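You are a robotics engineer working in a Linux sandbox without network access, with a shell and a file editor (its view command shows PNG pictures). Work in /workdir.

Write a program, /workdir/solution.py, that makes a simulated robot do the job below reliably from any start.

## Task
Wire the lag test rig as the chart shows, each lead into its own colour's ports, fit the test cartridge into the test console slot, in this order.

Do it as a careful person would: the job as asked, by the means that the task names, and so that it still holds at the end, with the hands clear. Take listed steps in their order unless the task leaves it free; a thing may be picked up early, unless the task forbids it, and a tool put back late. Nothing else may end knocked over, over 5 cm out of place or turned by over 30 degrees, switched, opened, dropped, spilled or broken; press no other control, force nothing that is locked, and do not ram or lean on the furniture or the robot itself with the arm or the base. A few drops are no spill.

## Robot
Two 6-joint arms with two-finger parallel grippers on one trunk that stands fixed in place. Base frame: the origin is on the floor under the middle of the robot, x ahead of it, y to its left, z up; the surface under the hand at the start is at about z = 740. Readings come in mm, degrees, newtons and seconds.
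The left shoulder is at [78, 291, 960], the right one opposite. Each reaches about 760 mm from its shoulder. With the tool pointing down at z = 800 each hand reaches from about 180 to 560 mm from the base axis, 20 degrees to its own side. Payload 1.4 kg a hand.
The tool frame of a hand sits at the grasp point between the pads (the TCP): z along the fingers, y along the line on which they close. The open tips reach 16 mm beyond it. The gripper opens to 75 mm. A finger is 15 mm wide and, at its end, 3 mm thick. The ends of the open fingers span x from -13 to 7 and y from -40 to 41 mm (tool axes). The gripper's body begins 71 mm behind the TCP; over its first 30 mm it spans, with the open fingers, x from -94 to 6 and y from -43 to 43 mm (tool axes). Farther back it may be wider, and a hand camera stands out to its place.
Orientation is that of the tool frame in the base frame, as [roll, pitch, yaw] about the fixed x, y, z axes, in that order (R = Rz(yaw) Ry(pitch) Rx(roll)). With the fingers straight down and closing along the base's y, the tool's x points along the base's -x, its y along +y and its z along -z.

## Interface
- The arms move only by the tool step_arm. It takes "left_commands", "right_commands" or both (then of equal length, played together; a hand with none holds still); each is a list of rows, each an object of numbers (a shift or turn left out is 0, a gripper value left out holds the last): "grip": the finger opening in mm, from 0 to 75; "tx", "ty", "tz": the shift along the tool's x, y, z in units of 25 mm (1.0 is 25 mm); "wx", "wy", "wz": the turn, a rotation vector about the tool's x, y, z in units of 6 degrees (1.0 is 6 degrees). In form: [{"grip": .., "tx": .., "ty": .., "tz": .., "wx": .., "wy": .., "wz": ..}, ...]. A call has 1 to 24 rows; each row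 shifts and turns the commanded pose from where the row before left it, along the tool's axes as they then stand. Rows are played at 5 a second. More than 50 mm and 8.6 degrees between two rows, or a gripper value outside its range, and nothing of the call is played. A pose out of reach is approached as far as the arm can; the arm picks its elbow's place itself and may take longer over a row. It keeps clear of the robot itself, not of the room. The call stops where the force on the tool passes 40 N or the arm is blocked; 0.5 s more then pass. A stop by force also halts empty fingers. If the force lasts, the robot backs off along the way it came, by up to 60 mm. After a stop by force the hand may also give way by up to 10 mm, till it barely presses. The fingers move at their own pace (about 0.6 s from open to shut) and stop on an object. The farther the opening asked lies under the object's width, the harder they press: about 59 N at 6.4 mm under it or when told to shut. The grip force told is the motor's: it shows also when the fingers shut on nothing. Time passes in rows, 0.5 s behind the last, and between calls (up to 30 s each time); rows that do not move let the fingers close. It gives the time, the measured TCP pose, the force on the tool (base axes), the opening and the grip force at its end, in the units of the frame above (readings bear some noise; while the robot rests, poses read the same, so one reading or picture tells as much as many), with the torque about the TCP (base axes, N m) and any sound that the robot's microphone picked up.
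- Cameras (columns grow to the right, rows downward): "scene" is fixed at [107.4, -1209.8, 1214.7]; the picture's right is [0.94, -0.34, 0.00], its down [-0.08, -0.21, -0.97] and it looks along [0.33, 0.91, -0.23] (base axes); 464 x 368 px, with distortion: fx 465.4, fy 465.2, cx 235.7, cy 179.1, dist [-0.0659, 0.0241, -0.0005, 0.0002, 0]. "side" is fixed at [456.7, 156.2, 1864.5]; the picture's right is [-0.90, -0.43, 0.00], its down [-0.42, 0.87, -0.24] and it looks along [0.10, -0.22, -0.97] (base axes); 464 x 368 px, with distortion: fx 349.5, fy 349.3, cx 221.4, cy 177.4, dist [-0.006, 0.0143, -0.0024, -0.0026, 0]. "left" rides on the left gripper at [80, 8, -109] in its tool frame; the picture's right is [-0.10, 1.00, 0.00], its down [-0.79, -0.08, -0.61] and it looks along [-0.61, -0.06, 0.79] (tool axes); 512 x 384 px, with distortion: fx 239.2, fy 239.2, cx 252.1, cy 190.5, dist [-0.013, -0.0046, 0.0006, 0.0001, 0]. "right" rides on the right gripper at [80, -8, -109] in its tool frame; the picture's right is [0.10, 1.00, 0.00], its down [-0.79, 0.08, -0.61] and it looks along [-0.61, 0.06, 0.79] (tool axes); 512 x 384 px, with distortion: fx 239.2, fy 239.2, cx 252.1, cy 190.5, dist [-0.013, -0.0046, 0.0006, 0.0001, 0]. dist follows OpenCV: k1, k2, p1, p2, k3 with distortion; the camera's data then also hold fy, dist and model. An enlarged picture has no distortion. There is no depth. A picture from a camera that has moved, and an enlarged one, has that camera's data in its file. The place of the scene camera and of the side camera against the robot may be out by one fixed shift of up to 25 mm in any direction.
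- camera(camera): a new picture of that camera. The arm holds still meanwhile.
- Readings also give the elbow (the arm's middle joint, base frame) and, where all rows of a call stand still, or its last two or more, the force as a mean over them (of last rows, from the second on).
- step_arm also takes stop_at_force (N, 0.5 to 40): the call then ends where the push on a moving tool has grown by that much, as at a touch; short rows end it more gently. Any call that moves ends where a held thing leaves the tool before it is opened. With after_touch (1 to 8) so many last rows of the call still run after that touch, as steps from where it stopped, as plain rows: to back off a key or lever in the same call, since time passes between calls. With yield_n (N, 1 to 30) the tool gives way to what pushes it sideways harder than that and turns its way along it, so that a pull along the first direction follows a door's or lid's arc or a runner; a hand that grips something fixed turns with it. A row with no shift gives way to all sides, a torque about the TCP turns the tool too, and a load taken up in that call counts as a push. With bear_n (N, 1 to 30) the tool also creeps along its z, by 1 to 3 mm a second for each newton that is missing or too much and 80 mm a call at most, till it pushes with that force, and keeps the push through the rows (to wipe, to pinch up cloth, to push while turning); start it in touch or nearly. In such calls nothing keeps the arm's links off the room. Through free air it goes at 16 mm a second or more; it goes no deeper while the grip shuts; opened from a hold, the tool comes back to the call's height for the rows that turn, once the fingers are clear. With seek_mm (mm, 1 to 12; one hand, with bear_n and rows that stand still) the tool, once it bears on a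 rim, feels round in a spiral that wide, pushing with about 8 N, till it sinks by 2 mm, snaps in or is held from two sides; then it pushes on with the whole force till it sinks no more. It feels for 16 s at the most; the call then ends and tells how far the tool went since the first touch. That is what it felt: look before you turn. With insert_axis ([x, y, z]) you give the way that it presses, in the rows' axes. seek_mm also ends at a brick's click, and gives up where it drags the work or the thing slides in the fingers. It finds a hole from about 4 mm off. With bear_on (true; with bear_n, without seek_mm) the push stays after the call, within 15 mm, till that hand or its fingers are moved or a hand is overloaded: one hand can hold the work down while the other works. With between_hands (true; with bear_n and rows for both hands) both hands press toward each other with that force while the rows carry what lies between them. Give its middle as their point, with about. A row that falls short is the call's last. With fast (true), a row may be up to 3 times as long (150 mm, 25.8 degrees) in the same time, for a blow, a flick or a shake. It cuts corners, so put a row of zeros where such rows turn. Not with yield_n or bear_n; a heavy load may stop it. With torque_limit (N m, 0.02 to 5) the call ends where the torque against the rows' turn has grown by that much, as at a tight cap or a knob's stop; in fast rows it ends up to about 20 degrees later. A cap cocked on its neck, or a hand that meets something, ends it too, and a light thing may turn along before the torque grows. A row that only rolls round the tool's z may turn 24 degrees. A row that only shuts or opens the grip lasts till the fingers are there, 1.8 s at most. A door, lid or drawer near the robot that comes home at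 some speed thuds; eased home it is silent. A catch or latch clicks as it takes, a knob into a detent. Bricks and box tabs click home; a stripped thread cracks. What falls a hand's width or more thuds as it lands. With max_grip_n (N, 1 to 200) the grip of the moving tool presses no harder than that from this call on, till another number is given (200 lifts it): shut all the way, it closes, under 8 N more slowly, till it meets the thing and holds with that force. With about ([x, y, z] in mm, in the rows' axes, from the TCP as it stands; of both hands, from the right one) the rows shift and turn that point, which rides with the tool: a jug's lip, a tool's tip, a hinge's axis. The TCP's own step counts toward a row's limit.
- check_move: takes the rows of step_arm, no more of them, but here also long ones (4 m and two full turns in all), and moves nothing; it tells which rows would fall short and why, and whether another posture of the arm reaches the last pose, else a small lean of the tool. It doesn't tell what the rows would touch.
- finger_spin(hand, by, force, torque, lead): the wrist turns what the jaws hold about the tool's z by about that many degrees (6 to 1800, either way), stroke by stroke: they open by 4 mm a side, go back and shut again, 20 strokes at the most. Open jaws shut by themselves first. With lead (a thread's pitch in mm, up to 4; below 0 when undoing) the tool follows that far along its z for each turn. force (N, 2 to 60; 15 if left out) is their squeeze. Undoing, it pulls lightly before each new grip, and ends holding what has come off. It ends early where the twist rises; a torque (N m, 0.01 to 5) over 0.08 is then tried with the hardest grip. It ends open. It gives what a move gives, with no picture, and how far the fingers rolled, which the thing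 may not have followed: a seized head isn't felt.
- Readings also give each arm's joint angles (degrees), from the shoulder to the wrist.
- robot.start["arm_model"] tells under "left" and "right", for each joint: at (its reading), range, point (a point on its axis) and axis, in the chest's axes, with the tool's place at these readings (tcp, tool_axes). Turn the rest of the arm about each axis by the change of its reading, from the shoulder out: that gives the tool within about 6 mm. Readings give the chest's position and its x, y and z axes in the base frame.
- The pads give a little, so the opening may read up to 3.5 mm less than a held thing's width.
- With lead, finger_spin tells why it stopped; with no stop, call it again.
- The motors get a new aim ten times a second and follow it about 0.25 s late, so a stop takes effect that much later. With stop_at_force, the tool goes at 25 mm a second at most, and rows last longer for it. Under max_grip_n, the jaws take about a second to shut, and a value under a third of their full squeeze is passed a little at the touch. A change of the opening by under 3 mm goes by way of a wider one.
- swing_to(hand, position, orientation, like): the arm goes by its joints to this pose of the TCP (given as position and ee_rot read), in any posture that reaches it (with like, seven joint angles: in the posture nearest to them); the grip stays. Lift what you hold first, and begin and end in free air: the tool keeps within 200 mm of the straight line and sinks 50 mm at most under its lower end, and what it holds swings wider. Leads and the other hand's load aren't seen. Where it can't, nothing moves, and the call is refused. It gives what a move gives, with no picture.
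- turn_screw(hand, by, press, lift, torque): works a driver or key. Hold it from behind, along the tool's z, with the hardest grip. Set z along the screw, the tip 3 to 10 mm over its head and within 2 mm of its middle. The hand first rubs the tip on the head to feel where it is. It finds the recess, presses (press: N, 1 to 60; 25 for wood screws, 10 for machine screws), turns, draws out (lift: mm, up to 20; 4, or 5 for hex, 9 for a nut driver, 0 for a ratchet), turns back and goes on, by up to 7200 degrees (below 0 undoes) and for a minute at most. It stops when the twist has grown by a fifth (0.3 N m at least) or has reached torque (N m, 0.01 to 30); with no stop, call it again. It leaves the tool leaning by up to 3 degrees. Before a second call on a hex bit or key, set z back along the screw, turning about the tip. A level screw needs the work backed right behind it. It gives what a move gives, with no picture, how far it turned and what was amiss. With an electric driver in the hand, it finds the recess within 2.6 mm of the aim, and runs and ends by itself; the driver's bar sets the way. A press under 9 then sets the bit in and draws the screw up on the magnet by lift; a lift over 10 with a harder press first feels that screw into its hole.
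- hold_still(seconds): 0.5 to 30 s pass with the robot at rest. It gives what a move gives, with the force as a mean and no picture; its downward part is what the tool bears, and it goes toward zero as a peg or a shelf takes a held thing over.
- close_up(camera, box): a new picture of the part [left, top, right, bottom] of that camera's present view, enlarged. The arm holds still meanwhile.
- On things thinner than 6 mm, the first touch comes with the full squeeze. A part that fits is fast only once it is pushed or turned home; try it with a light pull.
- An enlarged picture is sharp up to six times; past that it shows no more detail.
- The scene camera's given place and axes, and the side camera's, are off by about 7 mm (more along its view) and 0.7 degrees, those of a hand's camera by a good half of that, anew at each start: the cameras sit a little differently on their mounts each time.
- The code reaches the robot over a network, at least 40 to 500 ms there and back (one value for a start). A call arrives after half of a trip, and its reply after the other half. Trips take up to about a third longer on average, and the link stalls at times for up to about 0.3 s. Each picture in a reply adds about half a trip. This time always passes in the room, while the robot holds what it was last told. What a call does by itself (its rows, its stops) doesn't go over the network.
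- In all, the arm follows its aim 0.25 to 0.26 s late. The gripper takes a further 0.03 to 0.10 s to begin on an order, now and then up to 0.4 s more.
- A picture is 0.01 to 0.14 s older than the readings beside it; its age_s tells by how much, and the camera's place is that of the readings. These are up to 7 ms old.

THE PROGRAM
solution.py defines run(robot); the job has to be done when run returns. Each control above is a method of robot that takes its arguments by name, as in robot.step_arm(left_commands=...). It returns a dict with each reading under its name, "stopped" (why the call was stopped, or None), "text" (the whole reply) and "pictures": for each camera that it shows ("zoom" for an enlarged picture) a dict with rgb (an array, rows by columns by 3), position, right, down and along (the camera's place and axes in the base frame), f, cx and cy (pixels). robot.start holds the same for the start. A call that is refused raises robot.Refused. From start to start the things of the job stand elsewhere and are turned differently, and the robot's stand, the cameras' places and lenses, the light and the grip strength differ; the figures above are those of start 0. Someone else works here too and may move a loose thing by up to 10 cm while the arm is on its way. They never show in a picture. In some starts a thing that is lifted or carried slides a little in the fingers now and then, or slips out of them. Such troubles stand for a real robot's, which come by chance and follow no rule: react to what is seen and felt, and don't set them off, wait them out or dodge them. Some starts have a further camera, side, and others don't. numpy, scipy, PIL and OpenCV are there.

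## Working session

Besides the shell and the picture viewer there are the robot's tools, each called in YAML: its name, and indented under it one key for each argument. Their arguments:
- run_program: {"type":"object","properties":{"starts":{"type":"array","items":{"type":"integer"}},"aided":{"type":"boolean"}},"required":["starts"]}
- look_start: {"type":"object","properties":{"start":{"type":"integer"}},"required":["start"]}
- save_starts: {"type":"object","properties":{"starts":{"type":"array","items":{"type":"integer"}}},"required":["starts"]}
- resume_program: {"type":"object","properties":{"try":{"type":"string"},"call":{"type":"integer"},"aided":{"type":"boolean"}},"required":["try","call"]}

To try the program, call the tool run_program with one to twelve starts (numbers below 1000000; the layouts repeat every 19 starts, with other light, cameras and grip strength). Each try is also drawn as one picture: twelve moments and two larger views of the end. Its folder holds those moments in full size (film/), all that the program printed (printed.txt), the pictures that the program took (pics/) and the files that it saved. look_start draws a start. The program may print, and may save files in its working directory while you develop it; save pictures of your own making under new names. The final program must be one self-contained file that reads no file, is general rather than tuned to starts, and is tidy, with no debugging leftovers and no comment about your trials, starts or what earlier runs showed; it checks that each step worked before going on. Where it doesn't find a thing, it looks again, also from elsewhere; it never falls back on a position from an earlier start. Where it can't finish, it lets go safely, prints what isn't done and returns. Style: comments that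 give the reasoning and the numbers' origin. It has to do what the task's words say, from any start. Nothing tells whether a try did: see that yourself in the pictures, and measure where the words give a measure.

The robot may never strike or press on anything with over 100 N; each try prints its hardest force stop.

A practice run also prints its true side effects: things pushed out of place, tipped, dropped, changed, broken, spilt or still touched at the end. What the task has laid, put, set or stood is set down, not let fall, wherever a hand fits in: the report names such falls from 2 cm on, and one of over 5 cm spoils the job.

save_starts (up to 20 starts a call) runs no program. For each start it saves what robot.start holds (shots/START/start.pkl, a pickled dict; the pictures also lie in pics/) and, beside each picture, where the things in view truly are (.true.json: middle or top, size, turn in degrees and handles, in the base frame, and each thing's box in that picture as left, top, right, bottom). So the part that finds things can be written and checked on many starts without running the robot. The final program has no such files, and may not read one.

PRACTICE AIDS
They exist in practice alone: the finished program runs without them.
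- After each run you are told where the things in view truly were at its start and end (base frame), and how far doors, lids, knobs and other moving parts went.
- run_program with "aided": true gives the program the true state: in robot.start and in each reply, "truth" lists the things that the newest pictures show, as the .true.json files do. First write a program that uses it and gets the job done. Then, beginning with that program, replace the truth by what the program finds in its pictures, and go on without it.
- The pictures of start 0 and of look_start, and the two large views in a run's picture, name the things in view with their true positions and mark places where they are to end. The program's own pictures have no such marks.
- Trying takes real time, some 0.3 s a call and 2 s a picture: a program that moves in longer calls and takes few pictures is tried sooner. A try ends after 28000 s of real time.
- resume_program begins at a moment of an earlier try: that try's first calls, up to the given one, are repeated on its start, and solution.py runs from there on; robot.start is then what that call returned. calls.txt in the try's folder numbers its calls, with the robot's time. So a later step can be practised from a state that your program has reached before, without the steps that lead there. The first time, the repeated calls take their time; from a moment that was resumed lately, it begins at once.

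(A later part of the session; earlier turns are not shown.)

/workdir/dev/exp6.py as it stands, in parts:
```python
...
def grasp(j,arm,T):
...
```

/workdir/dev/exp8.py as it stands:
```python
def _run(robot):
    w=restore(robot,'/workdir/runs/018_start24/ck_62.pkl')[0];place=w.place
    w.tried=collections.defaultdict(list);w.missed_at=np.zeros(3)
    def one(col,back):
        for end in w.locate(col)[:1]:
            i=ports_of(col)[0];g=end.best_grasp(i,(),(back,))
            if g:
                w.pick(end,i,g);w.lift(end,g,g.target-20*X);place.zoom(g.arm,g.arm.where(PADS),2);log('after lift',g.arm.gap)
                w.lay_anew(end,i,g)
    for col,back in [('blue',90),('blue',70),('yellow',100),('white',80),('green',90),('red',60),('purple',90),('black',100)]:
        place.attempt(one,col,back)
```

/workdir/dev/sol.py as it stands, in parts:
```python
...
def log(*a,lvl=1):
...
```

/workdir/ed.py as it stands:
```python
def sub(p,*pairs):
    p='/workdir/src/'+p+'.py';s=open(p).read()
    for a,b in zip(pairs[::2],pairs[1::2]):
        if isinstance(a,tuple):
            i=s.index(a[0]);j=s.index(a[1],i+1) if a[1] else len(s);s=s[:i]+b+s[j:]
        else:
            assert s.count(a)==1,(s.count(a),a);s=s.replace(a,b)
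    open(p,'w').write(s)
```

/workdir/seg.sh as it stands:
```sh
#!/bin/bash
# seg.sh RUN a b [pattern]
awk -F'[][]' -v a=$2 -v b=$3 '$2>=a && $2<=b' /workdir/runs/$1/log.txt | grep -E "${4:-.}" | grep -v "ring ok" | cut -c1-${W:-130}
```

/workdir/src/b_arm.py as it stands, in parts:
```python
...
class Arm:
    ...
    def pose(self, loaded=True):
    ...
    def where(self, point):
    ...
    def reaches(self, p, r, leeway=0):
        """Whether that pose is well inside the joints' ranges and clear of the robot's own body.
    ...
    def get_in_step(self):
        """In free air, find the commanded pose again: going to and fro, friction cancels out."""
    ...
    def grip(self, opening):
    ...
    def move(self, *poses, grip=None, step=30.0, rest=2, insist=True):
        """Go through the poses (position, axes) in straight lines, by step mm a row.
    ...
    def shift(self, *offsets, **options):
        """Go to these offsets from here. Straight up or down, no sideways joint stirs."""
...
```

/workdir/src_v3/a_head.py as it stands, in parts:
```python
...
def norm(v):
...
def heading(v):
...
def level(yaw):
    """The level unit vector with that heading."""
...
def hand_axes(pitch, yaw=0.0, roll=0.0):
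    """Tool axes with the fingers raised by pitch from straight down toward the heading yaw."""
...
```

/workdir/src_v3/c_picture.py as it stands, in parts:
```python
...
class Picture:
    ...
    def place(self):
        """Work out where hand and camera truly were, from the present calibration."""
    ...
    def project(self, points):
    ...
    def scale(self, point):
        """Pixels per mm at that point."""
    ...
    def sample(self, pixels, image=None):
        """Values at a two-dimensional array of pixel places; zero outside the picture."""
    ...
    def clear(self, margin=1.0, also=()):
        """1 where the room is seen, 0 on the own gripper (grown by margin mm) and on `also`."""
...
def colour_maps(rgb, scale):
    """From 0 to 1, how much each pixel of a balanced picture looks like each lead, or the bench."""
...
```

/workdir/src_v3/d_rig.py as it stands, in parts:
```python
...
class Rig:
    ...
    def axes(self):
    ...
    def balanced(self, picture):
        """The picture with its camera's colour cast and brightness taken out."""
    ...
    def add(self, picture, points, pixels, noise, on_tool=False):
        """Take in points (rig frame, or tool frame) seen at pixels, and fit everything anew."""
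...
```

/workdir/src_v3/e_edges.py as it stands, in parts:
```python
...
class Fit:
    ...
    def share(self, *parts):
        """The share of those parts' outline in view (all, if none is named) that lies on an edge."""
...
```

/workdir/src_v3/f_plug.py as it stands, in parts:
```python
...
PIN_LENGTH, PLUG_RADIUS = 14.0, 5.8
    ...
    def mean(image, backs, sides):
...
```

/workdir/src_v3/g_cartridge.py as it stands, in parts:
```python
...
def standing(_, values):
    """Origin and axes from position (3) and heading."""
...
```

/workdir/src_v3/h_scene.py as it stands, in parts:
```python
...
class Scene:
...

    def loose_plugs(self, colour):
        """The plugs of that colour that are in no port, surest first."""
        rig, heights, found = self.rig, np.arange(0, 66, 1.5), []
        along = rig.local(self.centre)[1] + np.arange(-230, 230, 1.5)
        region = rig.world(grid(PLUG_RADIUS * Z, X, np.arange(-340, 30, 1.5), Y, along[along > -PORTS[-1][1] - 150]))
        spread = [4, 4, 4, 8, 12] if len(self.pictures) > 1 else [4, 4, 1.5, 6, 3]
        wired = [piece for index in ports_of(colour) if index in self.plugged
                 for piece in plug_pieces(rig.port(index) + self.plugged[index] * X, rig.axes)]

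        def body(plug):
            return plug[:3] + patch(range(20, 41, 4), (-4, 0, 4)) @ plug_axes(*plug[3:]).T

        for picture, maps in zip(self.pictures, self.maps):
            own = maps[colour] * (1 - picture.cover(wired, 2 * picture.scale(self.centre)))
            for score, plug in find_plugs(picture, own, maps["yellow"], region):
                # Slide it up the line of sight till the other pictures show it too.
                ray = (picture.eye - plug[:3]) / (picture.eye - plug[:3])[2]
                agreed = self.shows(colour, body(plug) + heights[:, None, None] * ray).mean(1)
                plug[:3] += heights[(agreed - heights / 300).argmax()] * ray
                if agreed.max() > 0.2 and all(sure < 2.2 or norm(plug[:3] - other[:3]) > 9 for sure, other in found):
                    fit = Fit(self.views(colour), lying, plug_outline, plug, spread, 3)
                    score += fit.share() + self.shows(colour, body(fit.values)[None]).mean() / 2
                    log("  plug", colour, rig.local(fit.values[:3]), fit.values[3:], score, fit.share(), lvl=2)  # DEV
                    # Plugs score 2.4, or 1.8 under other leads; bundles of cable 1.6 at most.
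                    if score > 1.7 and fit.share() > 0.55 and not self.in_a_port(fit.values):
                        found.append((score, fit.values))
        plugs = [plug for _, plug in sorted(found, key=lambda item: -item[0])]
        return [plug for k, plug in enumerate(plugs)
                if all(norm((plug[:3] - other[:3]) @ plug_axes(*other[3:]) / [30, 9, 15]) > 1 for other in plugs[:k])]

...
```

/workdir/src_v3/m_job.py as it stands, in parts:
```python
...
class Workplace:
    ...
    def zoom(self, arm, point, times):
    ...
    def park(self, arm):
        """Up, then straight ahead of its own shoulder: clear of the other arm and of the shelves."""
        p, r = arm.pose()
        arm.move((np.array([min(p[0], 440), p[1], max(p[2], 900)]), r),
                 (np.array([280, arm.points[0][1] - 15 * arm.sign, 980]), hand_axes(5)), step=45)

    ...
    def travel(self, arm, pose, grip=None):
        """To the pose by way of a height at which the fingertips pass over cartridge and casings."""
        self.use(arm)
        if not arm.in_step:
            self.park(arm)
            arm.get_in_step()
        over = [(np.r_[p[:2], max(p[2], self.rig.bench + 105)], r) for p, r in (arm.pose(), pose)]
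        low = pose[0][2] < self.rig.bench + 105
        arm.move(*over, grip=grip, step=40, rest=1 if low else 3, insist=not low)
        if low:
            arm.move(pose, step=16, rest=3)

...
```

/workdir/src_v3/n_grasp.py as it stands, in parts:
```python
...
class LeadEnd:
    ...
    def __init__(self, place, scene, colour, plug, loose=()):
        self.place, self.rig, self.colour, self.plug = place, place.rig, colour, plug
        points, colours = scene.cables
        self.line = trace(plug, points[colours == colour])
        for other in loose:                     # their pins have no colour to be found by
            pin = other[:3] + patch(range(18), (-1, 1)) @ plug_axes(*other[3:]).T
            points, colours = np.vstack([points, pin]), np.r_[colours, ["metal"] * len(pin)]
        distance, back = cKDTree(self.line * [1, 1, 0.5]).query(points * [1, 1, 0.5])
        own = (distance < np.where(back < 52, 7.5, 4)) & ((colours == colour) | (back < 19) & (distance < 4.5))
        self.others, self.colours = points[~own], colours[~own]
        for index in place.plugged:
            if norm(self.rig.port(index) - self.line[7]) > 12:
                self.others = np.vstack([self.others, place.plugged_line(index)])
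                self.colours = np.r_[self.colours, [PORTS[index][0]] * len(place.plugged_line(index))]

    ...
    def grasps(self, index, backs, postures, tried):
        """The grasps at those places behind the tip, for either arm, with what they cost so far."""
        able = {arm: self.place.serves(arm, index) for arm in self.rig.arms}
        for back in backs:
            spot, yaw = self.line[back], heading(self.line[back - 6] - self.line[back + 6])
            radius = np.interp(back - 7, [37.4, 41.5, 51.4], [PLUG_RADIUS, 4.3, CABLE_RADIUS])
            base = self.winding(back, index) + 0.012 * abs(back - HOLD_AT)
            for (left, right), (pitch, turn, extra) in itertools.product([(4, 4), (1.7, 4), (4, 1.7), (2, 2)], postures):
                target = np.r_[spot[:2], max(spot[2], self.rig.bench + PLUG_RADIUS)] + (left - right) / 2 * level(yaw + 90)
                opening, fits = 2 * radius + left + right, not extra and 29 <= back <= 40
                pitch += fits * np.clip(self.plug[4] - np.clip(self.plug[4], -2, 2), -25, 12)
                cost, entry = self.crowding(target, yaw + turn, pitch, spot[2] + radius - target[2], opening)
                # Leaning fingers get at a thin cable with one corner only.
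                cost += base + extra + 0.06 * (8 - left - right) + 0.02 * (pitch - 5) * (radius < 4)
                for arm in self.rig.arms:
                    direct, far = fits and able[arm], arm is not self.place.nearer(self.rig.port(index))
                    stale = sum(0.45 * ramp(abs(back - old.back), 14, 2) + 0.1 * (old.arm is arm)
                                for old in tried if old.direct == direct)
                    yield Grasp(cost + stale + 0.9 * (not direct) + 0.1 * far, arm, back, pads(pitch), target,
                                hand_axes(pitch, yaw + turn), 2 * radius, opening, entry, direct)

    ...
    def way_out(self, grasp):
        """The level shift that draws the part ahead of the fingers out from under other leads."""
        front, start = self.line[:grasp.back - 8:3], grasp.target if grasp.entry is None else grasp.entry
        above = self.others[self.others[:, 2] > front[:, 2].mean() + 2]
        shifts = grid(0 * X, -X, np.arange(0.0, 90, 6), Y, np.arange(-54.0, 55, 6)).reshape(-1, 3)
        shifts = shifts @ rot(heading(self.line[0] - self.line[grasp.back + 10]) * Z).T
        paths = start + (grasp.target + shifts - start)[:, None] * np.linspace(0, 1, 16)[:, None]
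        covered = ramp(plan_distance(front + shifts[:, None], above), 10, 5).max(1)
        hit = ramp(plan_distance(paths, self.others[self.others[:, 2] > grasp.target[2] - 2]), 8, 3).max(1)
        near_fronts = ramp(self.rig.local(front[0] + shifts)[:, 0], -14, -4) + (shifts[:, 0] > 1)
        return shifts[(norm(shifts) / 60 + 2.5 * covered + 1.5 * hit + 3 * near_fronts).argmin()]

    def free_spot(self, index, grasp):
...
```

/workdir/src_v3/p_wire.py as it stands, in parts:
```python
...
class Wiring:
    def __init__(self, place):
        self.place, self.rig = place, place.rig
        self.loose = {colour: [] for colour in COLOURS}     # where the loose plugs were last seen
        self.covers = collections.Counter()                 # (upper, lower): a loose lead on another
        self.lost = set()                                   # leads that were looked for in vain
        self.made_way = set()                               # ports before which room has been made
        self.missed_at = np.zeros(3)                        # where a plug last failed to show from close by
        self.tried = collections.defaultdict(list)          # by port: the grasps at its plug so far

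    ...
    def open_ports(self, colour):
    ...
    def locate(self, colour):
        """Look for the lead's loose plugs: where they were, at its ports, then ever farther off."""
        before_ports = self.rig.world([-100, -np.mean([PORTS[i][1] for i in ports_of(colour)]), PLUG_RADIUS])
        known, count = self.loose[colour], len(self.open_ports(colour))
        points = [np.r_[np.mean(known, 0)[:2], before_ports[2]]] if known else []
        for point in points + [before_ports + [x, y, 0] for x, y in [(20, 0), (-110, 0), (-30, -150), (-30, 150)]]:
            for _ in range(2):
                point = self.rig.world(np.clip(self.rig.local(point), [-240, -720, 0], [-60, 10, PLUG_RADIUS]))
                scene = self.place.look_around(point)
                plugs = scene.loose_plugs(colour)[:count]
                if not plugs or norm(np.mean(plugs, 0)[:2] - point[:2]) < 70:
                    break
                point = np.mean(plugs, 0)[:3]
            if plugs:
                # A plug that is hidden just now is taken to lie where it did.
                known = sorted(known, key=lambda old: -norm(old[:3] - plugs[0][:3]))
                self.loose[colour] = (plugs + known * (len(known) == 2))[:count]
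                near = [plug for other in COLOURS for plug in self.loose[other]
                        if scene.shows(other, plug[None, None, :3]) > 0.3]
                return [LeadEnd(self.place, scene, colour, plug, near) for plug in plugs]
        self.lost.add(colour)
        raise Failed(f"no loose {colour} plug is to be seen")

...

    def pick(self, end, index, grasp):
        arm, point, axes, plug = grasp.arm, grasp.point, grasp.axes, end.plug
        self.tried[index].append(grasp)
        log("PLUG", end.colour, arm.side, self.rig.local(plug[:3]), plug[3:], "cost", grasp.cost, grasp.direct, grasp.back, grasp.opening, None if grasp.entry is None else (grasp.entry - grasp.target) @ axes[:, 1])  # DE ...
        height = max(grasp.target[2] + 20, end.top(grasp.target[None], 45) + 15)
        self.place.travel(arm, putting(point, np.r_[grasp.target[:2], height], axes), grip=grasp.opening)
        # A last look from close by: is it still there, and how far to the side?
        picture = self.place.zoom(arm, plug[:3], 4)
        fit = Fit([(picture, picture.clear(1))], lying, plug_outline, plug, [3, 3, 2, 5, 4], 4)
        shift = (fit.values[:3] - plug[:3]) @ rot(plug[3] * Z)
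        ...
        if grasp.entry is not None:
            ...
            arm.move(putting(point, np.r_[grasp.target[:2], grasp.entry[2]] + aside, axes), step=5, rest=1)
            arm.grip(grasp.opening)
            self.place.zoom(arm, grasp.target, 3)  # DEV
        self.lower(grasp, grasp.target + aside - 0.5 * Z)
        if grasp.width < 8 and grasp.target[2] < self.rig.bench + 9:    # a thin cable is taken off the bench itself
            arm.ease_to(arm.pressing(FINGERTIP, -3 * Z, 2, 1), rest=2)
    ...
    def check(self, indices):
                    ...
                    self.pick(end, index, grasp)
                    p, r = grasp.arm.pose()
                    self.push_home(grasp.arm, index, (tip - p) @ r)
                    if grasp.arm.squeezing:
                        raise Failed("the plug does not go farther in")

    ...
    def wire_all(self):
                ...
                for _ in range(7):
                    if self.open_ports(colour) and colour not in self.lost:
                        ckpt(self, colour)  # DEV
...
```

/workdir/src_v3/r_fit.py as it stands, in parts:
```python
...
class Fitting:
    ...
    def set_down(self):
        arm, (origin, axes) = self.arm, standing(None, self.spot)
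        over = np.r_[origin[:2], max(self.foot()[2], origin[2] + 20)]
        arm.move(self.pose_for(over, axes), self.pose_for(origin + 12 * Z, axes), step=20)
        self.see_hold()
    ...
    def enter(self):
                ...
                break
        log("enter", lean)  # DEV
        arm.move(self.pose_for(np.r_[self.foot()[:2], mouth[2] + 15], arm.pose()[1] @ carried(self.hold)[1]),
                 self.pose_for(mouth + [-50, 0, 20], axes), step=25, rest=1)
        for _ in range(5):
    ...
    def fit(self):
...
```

```bash
cd /workdir && cat > /tmp/e.py <<'EOF'
import sys; sys.path.insert(0,'/workdir')
from ed import sub
sub('m_job',
('''        """Up, then straight ahead of its own shoulder''','''        over = [(np.r_[p[:2], max(p[2], self.rig.bench + 105)]'''),
'''        """Up, then before its own shoulder. The right hand goes farther out, to leave the left one
        room; on the left there are shelves."""
        p, r = arm.pose()
        arm.move((np.array([np.clip(p[0], 290, 440), p[1], max(p[2], 900)]), r),
                 (np.array([280, 275 if arm is self.left else -420, 980.0]), hand_axes(5)), step=45)

    def use(self, arm):
        if self.working is not arm or not arm.in_step:
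            self.park(self.working)
            self.working = arm
        if not arm.in_step:
            arm.get_in_step()

    def travel(self, arm, pose, grip=None):
        """To the pose by way of a height at which the fingertips pass over cartridge and casings."""
        self.use(arm)
''')
sub('r_fit',
'''        arm, (origin, axes) = self.arm, standing(None, self.spot)
''','''        arm, (origin, axes) = self.arm, standing(None, self.spot)
        self.place.use(arm)
''',
'''        log("enter", lean)  # DEV
''','''        log("enter", lean)  # DEV
        self.place.use(arm)
''')
sub('h_scene',
'''    def loose_plugs(self, colour):
        """The plugs of that colour that are in no port, surest first."""''',
'''    def loose_plugs(self, colour, least=1.7):
        """The plugs of that colour that are in no port, surest first.

        Plugs score 2.4, or from 1.5 up under other leads; bundles of cable score 1.6 at most.
        """''',
'''                    # Plugs score 2.4, or 1.8 under other leads; bundles of cable 1.6 at most.
                    if score > 1.7 and fit.share() > 0.55 and''','''                    if score > least and fit.share() > least / 3.1 and''')
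sub('n_grasp',
'''        distance, back = cKDTree(self.line * [1, 1, 0.5]).query(points * [1, 1, 0.5])
        own = (distance < np.where(back < 52, 7.5, 4)) & ((colours == colour) | (back < 19) & (distance < 4.5))
''','''        # Heights are unsure, so what belongs to this end is told by its place in the first picture.
        view = scene.pictures[0]
        distance, back = cKDTree(view.project(self.line)).query(view.project(points))
        own = (distance / view.scale(plug[:3]) < np.where(back < 52, 7.5, 4)) & (colours == colour)
        own |= cKDTree(self.line[:19] * [1, 1, 0.5]).query(points * [1, 1, 0.5])[0] < 4.5
''',
'''            for (left, right), (pitch, turn, extra) in itertools.product([(4, 4), (1.7, 4), (4, 1.7), (2, 2)], postures):
                target = np.r_[spot[:2], max(spot[2], self.rig.bench + PLUG_RADIUS)] + (left - right) / 2 * level(yaw + 90)
''','''            gaps, height = [(4, 4), (1.7, 4), (4, 1.7), (2, 2)], max(spot[2] - self.rig.bench, PLUG_RADIUS)
            if radius < 4:                      # a cable's place is less sure: open wider, and go right down
                gaps, height = [(8, 8), (4, 4), (2, 6), (6, 2)], height if height > 22 else PLUG_RADIUS
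            for (left, right), (pitch, turn, extra) in itertools.product(gaps, postures):
                target = np.r_[spot[:2], self.rig.bench + height] + (left - right) / 2 * level(yaw + 90)
''',
'''0.06 * (8 - left - right) +''','''0.06 * max(8 - left - right, -2) +''',
'''        return shifts[(norm(shifts) / 60 + 2.5 * covered + 1.5 * hit + 3 * near_fronts).argmin()]
''','''        p, r = grasp.arm.pose()
        order = np.argsort(norm(shifts) / 60 + 2.5 * covered + 1.5 * hit + 3 * near_fronts)
        return next(shift for shift in shifts[order] if not shift.any() or grasp.arm.reaches(p + shift, r, 6))
''')
sub('p_wire',
'''        self.lost = set()                                   # leads that were looked for in vain
''','''        self.lost = collections.Counter()                   # how often a lead was looked for in vain
''',
'''                plugs = scene.loose_plugs(colour)[:count]
                if not plugs or''','''                plugs = scene.loose_plugs(colour, 1.4 if self.lost[colour] else 1.7)[:count]
                if not plugs or''',
'''        self.lost.add(colour)
''','''        self.lost[colour] += 1
''',
'''self.open_ports(colour) and colour not in self.lost:''','''self.open_ports(colour) and self.lost[colour] < 2:''',
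'''    def pick(self, end, index, grasp):
''','''    def strayed(self, end, grasp, aside):
        """From right over it: how far the lead lies to the side of its line, moved by aside."""
        picture = self.place.zoom(grasp.arm, grasp.target, 2.5)
        own = colour_maps(self.rig.balanced(picture), picture.scale(grasp.target))[end.colour] * picture.clear(0.5)
        offsets = np.arange(-14, 14.1, 0.5)[:, None] * level(heading(grasp.axes[:, 1]))
        points = end.line[grasp.back - 6:grasp.back + 12] + aside + offsets[:, None]
        profile = ndimage.gaussian_filter1d(picture.sample(picture.project(points), own).mean(1), grasp.width / 2)
        best = (profile - norm(offsets) / 80).argmax()
        log("strayed", offsets[best] @ grasp.axes[:, 1], profile[best])  # DEV
        return offsets[best] * (profile[best] > 0.25)

    def pick(self, end, index, grasp):
''',
'''            arm.grip(grasp.opening)
            self.place.zoom(arm, grasp.target, 3)  # DEV
''','''            arm.grip(grasp.opening)
        if grasp.entry is not None or grasp.width < 8:      # parting the cables may have moved this one
            aside = aside + self.strayed(end, grasp, aside)
''')
EOF
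python3 /tmp/e.py && sed -i 's/w.missed_at=np.zeros(3)/w.missed_at=np.zeros(3);w.lost=collections.Counter()\n    for a in place.rig.arms:a.chest=np.array([0,0,960.])/' dev/exp8.py && python3 build.py dev/exp8.py && cat dev/exp8.py | head -5; cat dev/pk.py; cat build.py
```

```text
def _run(robot):
    w=restore(robot,'/workdir/runs/018_start24/ck_62.pkl')[0];place=w.place
    w.tried=collections.defaultdict(list);w.missed_at=np.zeros(3);w.lost=collections.Counter()
    for a in place.rig.arms:a.chest=np.array([0,0,960.])
    def one(col,back):
"""pk.py cols scale RUN:n,n RUN:n ..."""
import sys,cv2,numpy as np,pickle
cols,sc=int(sys.argv[1]),float(sys.argv[2]);ims=[]
for a in sys.argv[3:]:
    d,ns=a.split(':');want=set()
    for x in ns.split(','):
        x=list(map(int,x.split('-')));want|=set(range(x[0],x[-1]+1))
    f=open(f'/workdir/runs/{d.replace("_","_start")}/log.pkl','rb')
    for n in range(max(want)+1):
        try:e=pickle.load(f)
        except EOFError:break
        if n in want:
            for p in e[2].get('pictures',{}).values():
                im=cv2.resize((255*(np.asarray(p['rgb'])[...,::-1]/255)**.75).astype(np.uint8),(int(512*sc),int(384*sc)),interpolation=cv2.INTER_AREA)
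                cv2.putText(im,f'{d[4:]}:{n}',(3,14),0,.5,(0,255,255));ims.append(im)
ims+=[ims[0]*0]*(-len(ims)%cols)
cv2.imwrite('/workdir/tmp/a.png',np.vstack([np.hstack(ims[i:i+cols]) for i in range(0,len(ims),cols)]))
import glob,sys,re
final='--final' in sys.argv
extra=[a for a in sys.argv[1:] if a.endswith('.py')]
src=''.join(open(f).read() for f in sorted(glob.glob('/workdir/src/*.py')))
if final:
    src=''.join(l for l in src.splitlines(True) if not l.rstrip().endswith('# DEV')).rstrip()+'\n'
else:
    src+='\n'+open('/workdir/dev/hooks.py').read()
    for f in extra: src+='\n'+open(f).read()
    open('/workdir/dev/sol.py','w').write(src)
open('/workdir/solution.py','w').write(src)
```

resume_program:
  try: "018_start24"
  call: 62

```text
start 24: the program ran to its end; ended at 389 s after 189 calls; force stops 0; side effects: none; picture: runs/022_start24/film.png
truly, at the start (base frame, mm): yellow lead middle [334.0, 267.0, 743.0]; yellow plug middle [448.0, 274.0, 746.0], turned -98.0 degrees; yellow plug middle [441.0, 228.0, 746.0], turned -98.0 degrees; white lead middle [371.0, 330.0, 745.0]; white plug middle [440.0, 425.0, 746.0], turned -65.0 degrees; white plug middle [459.0, 383.0, 746.0], turned -65.0 degrees; green lead middle [331.0, 36.0, 744.0]; green plug middle [430.0, 83.0, 746.0], turned -79.0 degrees; green plug middle [448.0, 45.0, 746.0], turned -77.0 degrees; blue lead middle [324.0, 176.0, 743.0]; blue plug middle [439.0, 172.0, 746.0], turned -104.0 degrees; blue plug middle [428.0, 127.0, 746.0], turned -104.0 degrees; red lead middle [350.0, 22.0, 745.0]; red plug middle [460.0, -10.0, 746.0], turned -115.0 degrees; red plug middle [442.0, -46.0, 746.0], turned -118.0 degrees; black lead middle [350.0, -284.0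, 743.0]
truly, at the end (base frame, mm): yellow lead middle [327.0, 237.0, 744.0]; yellow plug middle [435.0, 282.0, 746.0], turned -80.0 degrees; yellow plug middle [440.0, 227.0, 746.0], turned -83.0 degrees; white lead middle [344.0, 275.0, 744.0]; white plug middle [439.0, 326.0, 746.0], turned -87.0 degrees; white plug middle [417.0, 351.0, 746.0], turned -59.0 degrees; green lead middle [315.0, 128.0, 745.0]; green plug middle [415.0, 119.0, 746.0], turned -111.0 degrees; green plug middle [423.0, 166.0, 746.0], turned -69.0 degrees; blue lead middle [319.0, 158.0, 743.0]; blue plug middle [426.0, 190.0, 746.0], turned -90.0 degrees; blue plug middle [436.0, 133.0, 746.0], turned -88.0 degrees; red lead middle [313.0, 106.0, 745.0]; red plug middle [442.0, 146.0, 746.0], turned -92.0 degrees; red plug middle [389.0, 5.0, 746.0], turned -123.0 degrees; black lead middle [329.0, -268.0, 744.0]
```

```bash
cd /workdir && W=140 ./seg.sh 022_start24 0 999 "PLUG|strayed|closed|FAILED|STOP|after lift|short|down"
```

```text
[6] PLUG blue left [ -87.43 -259.57    7.15] [-13.75  -0.81] cost 1.59 False 90 21.0 None
[10] strayed -0.5 0.88
[12] short [0.06 0.03 3.36]
[13] down [ 0.   -0.05  3.37]
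[16] closed 1.9
[18] after lift 1.8
[28] PLUG blue left [ -75.25 -215.46    6.89] [-5.14 -1.24] cost 1.35 False 70 21.0 None
[32] strayed 0.0 0.86
[35] down [ 0.76 -0.27  2.62]
[38] closed 1.7
[40] after lift 1.7
[50] PLUG yellow left [ -67.47 -113.33    6.63] [-8.31 -1.3 ] cost 4.99 False 100 13.0 -6.0
[56] down [0.87 0.05 0.3 ]
[59] strayed -1.5 0.57
[61] short [ 0.32 -0.17  3.05]
[62] down [ 0.31 -0.17  3.03]
[65] closed 2.2
[67] after lift 2.2
[77] PLUG white left [-75.16  35.32   6.86] [22.02 -0.82] cost 1.47 False 80 21.0 None
[81] strayed -0.5 0.85
[83] down [ 2.1  -0.88  2.83]
[86] closed 2.0
[88] after lift 2.2
[98] PLUG green left [ -67.94 -343.81    7.36] [12.44 -3.54] cost 4.59 False 90 21.0 None
[102] strayed -0.5 0.85
[104] short [ 3.07 -4.26  4.87]
[105] down [ 2.75 -4.23  4.73]
[108] closed 2.9
[110] after lift 2.8
[127] PLUG red left [-134.47 -374.29    9.12] [-47.86   0.55] cost 1.23 False 60 21.0 None
[132] strayed -0.5 0.93
[135] short [ 2.87 -1.18  4.33]
[136] down [ 2.81 -2.    4.19]
[139] closed 4.6
[141] after lift 4.6
[152] PLUG purple right [-118.4  -547.9     8.56] [-4.69 -1.13] cost 1.59 False 90 21.0 None
[156] strayed 0.0 0.86
[158] short [0.91 1.25 4.65]
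[159] down [0.61 1.17 4.18]
[162] closed 2.0
[164] after lift 2.0
[174] PLUG black right [ -56.66 -637.04    6.7 ] [30.24 -2.24] cost 1.71 False 100 21.0 None
[178] strayed 0.0 0.83
[180] down [-0.05  0.05  2.34]
[183] closed 2.2
[185] after lift 2.2
```

```bash
cd /workdir && python3 build.py
```

```text
(no output)
```

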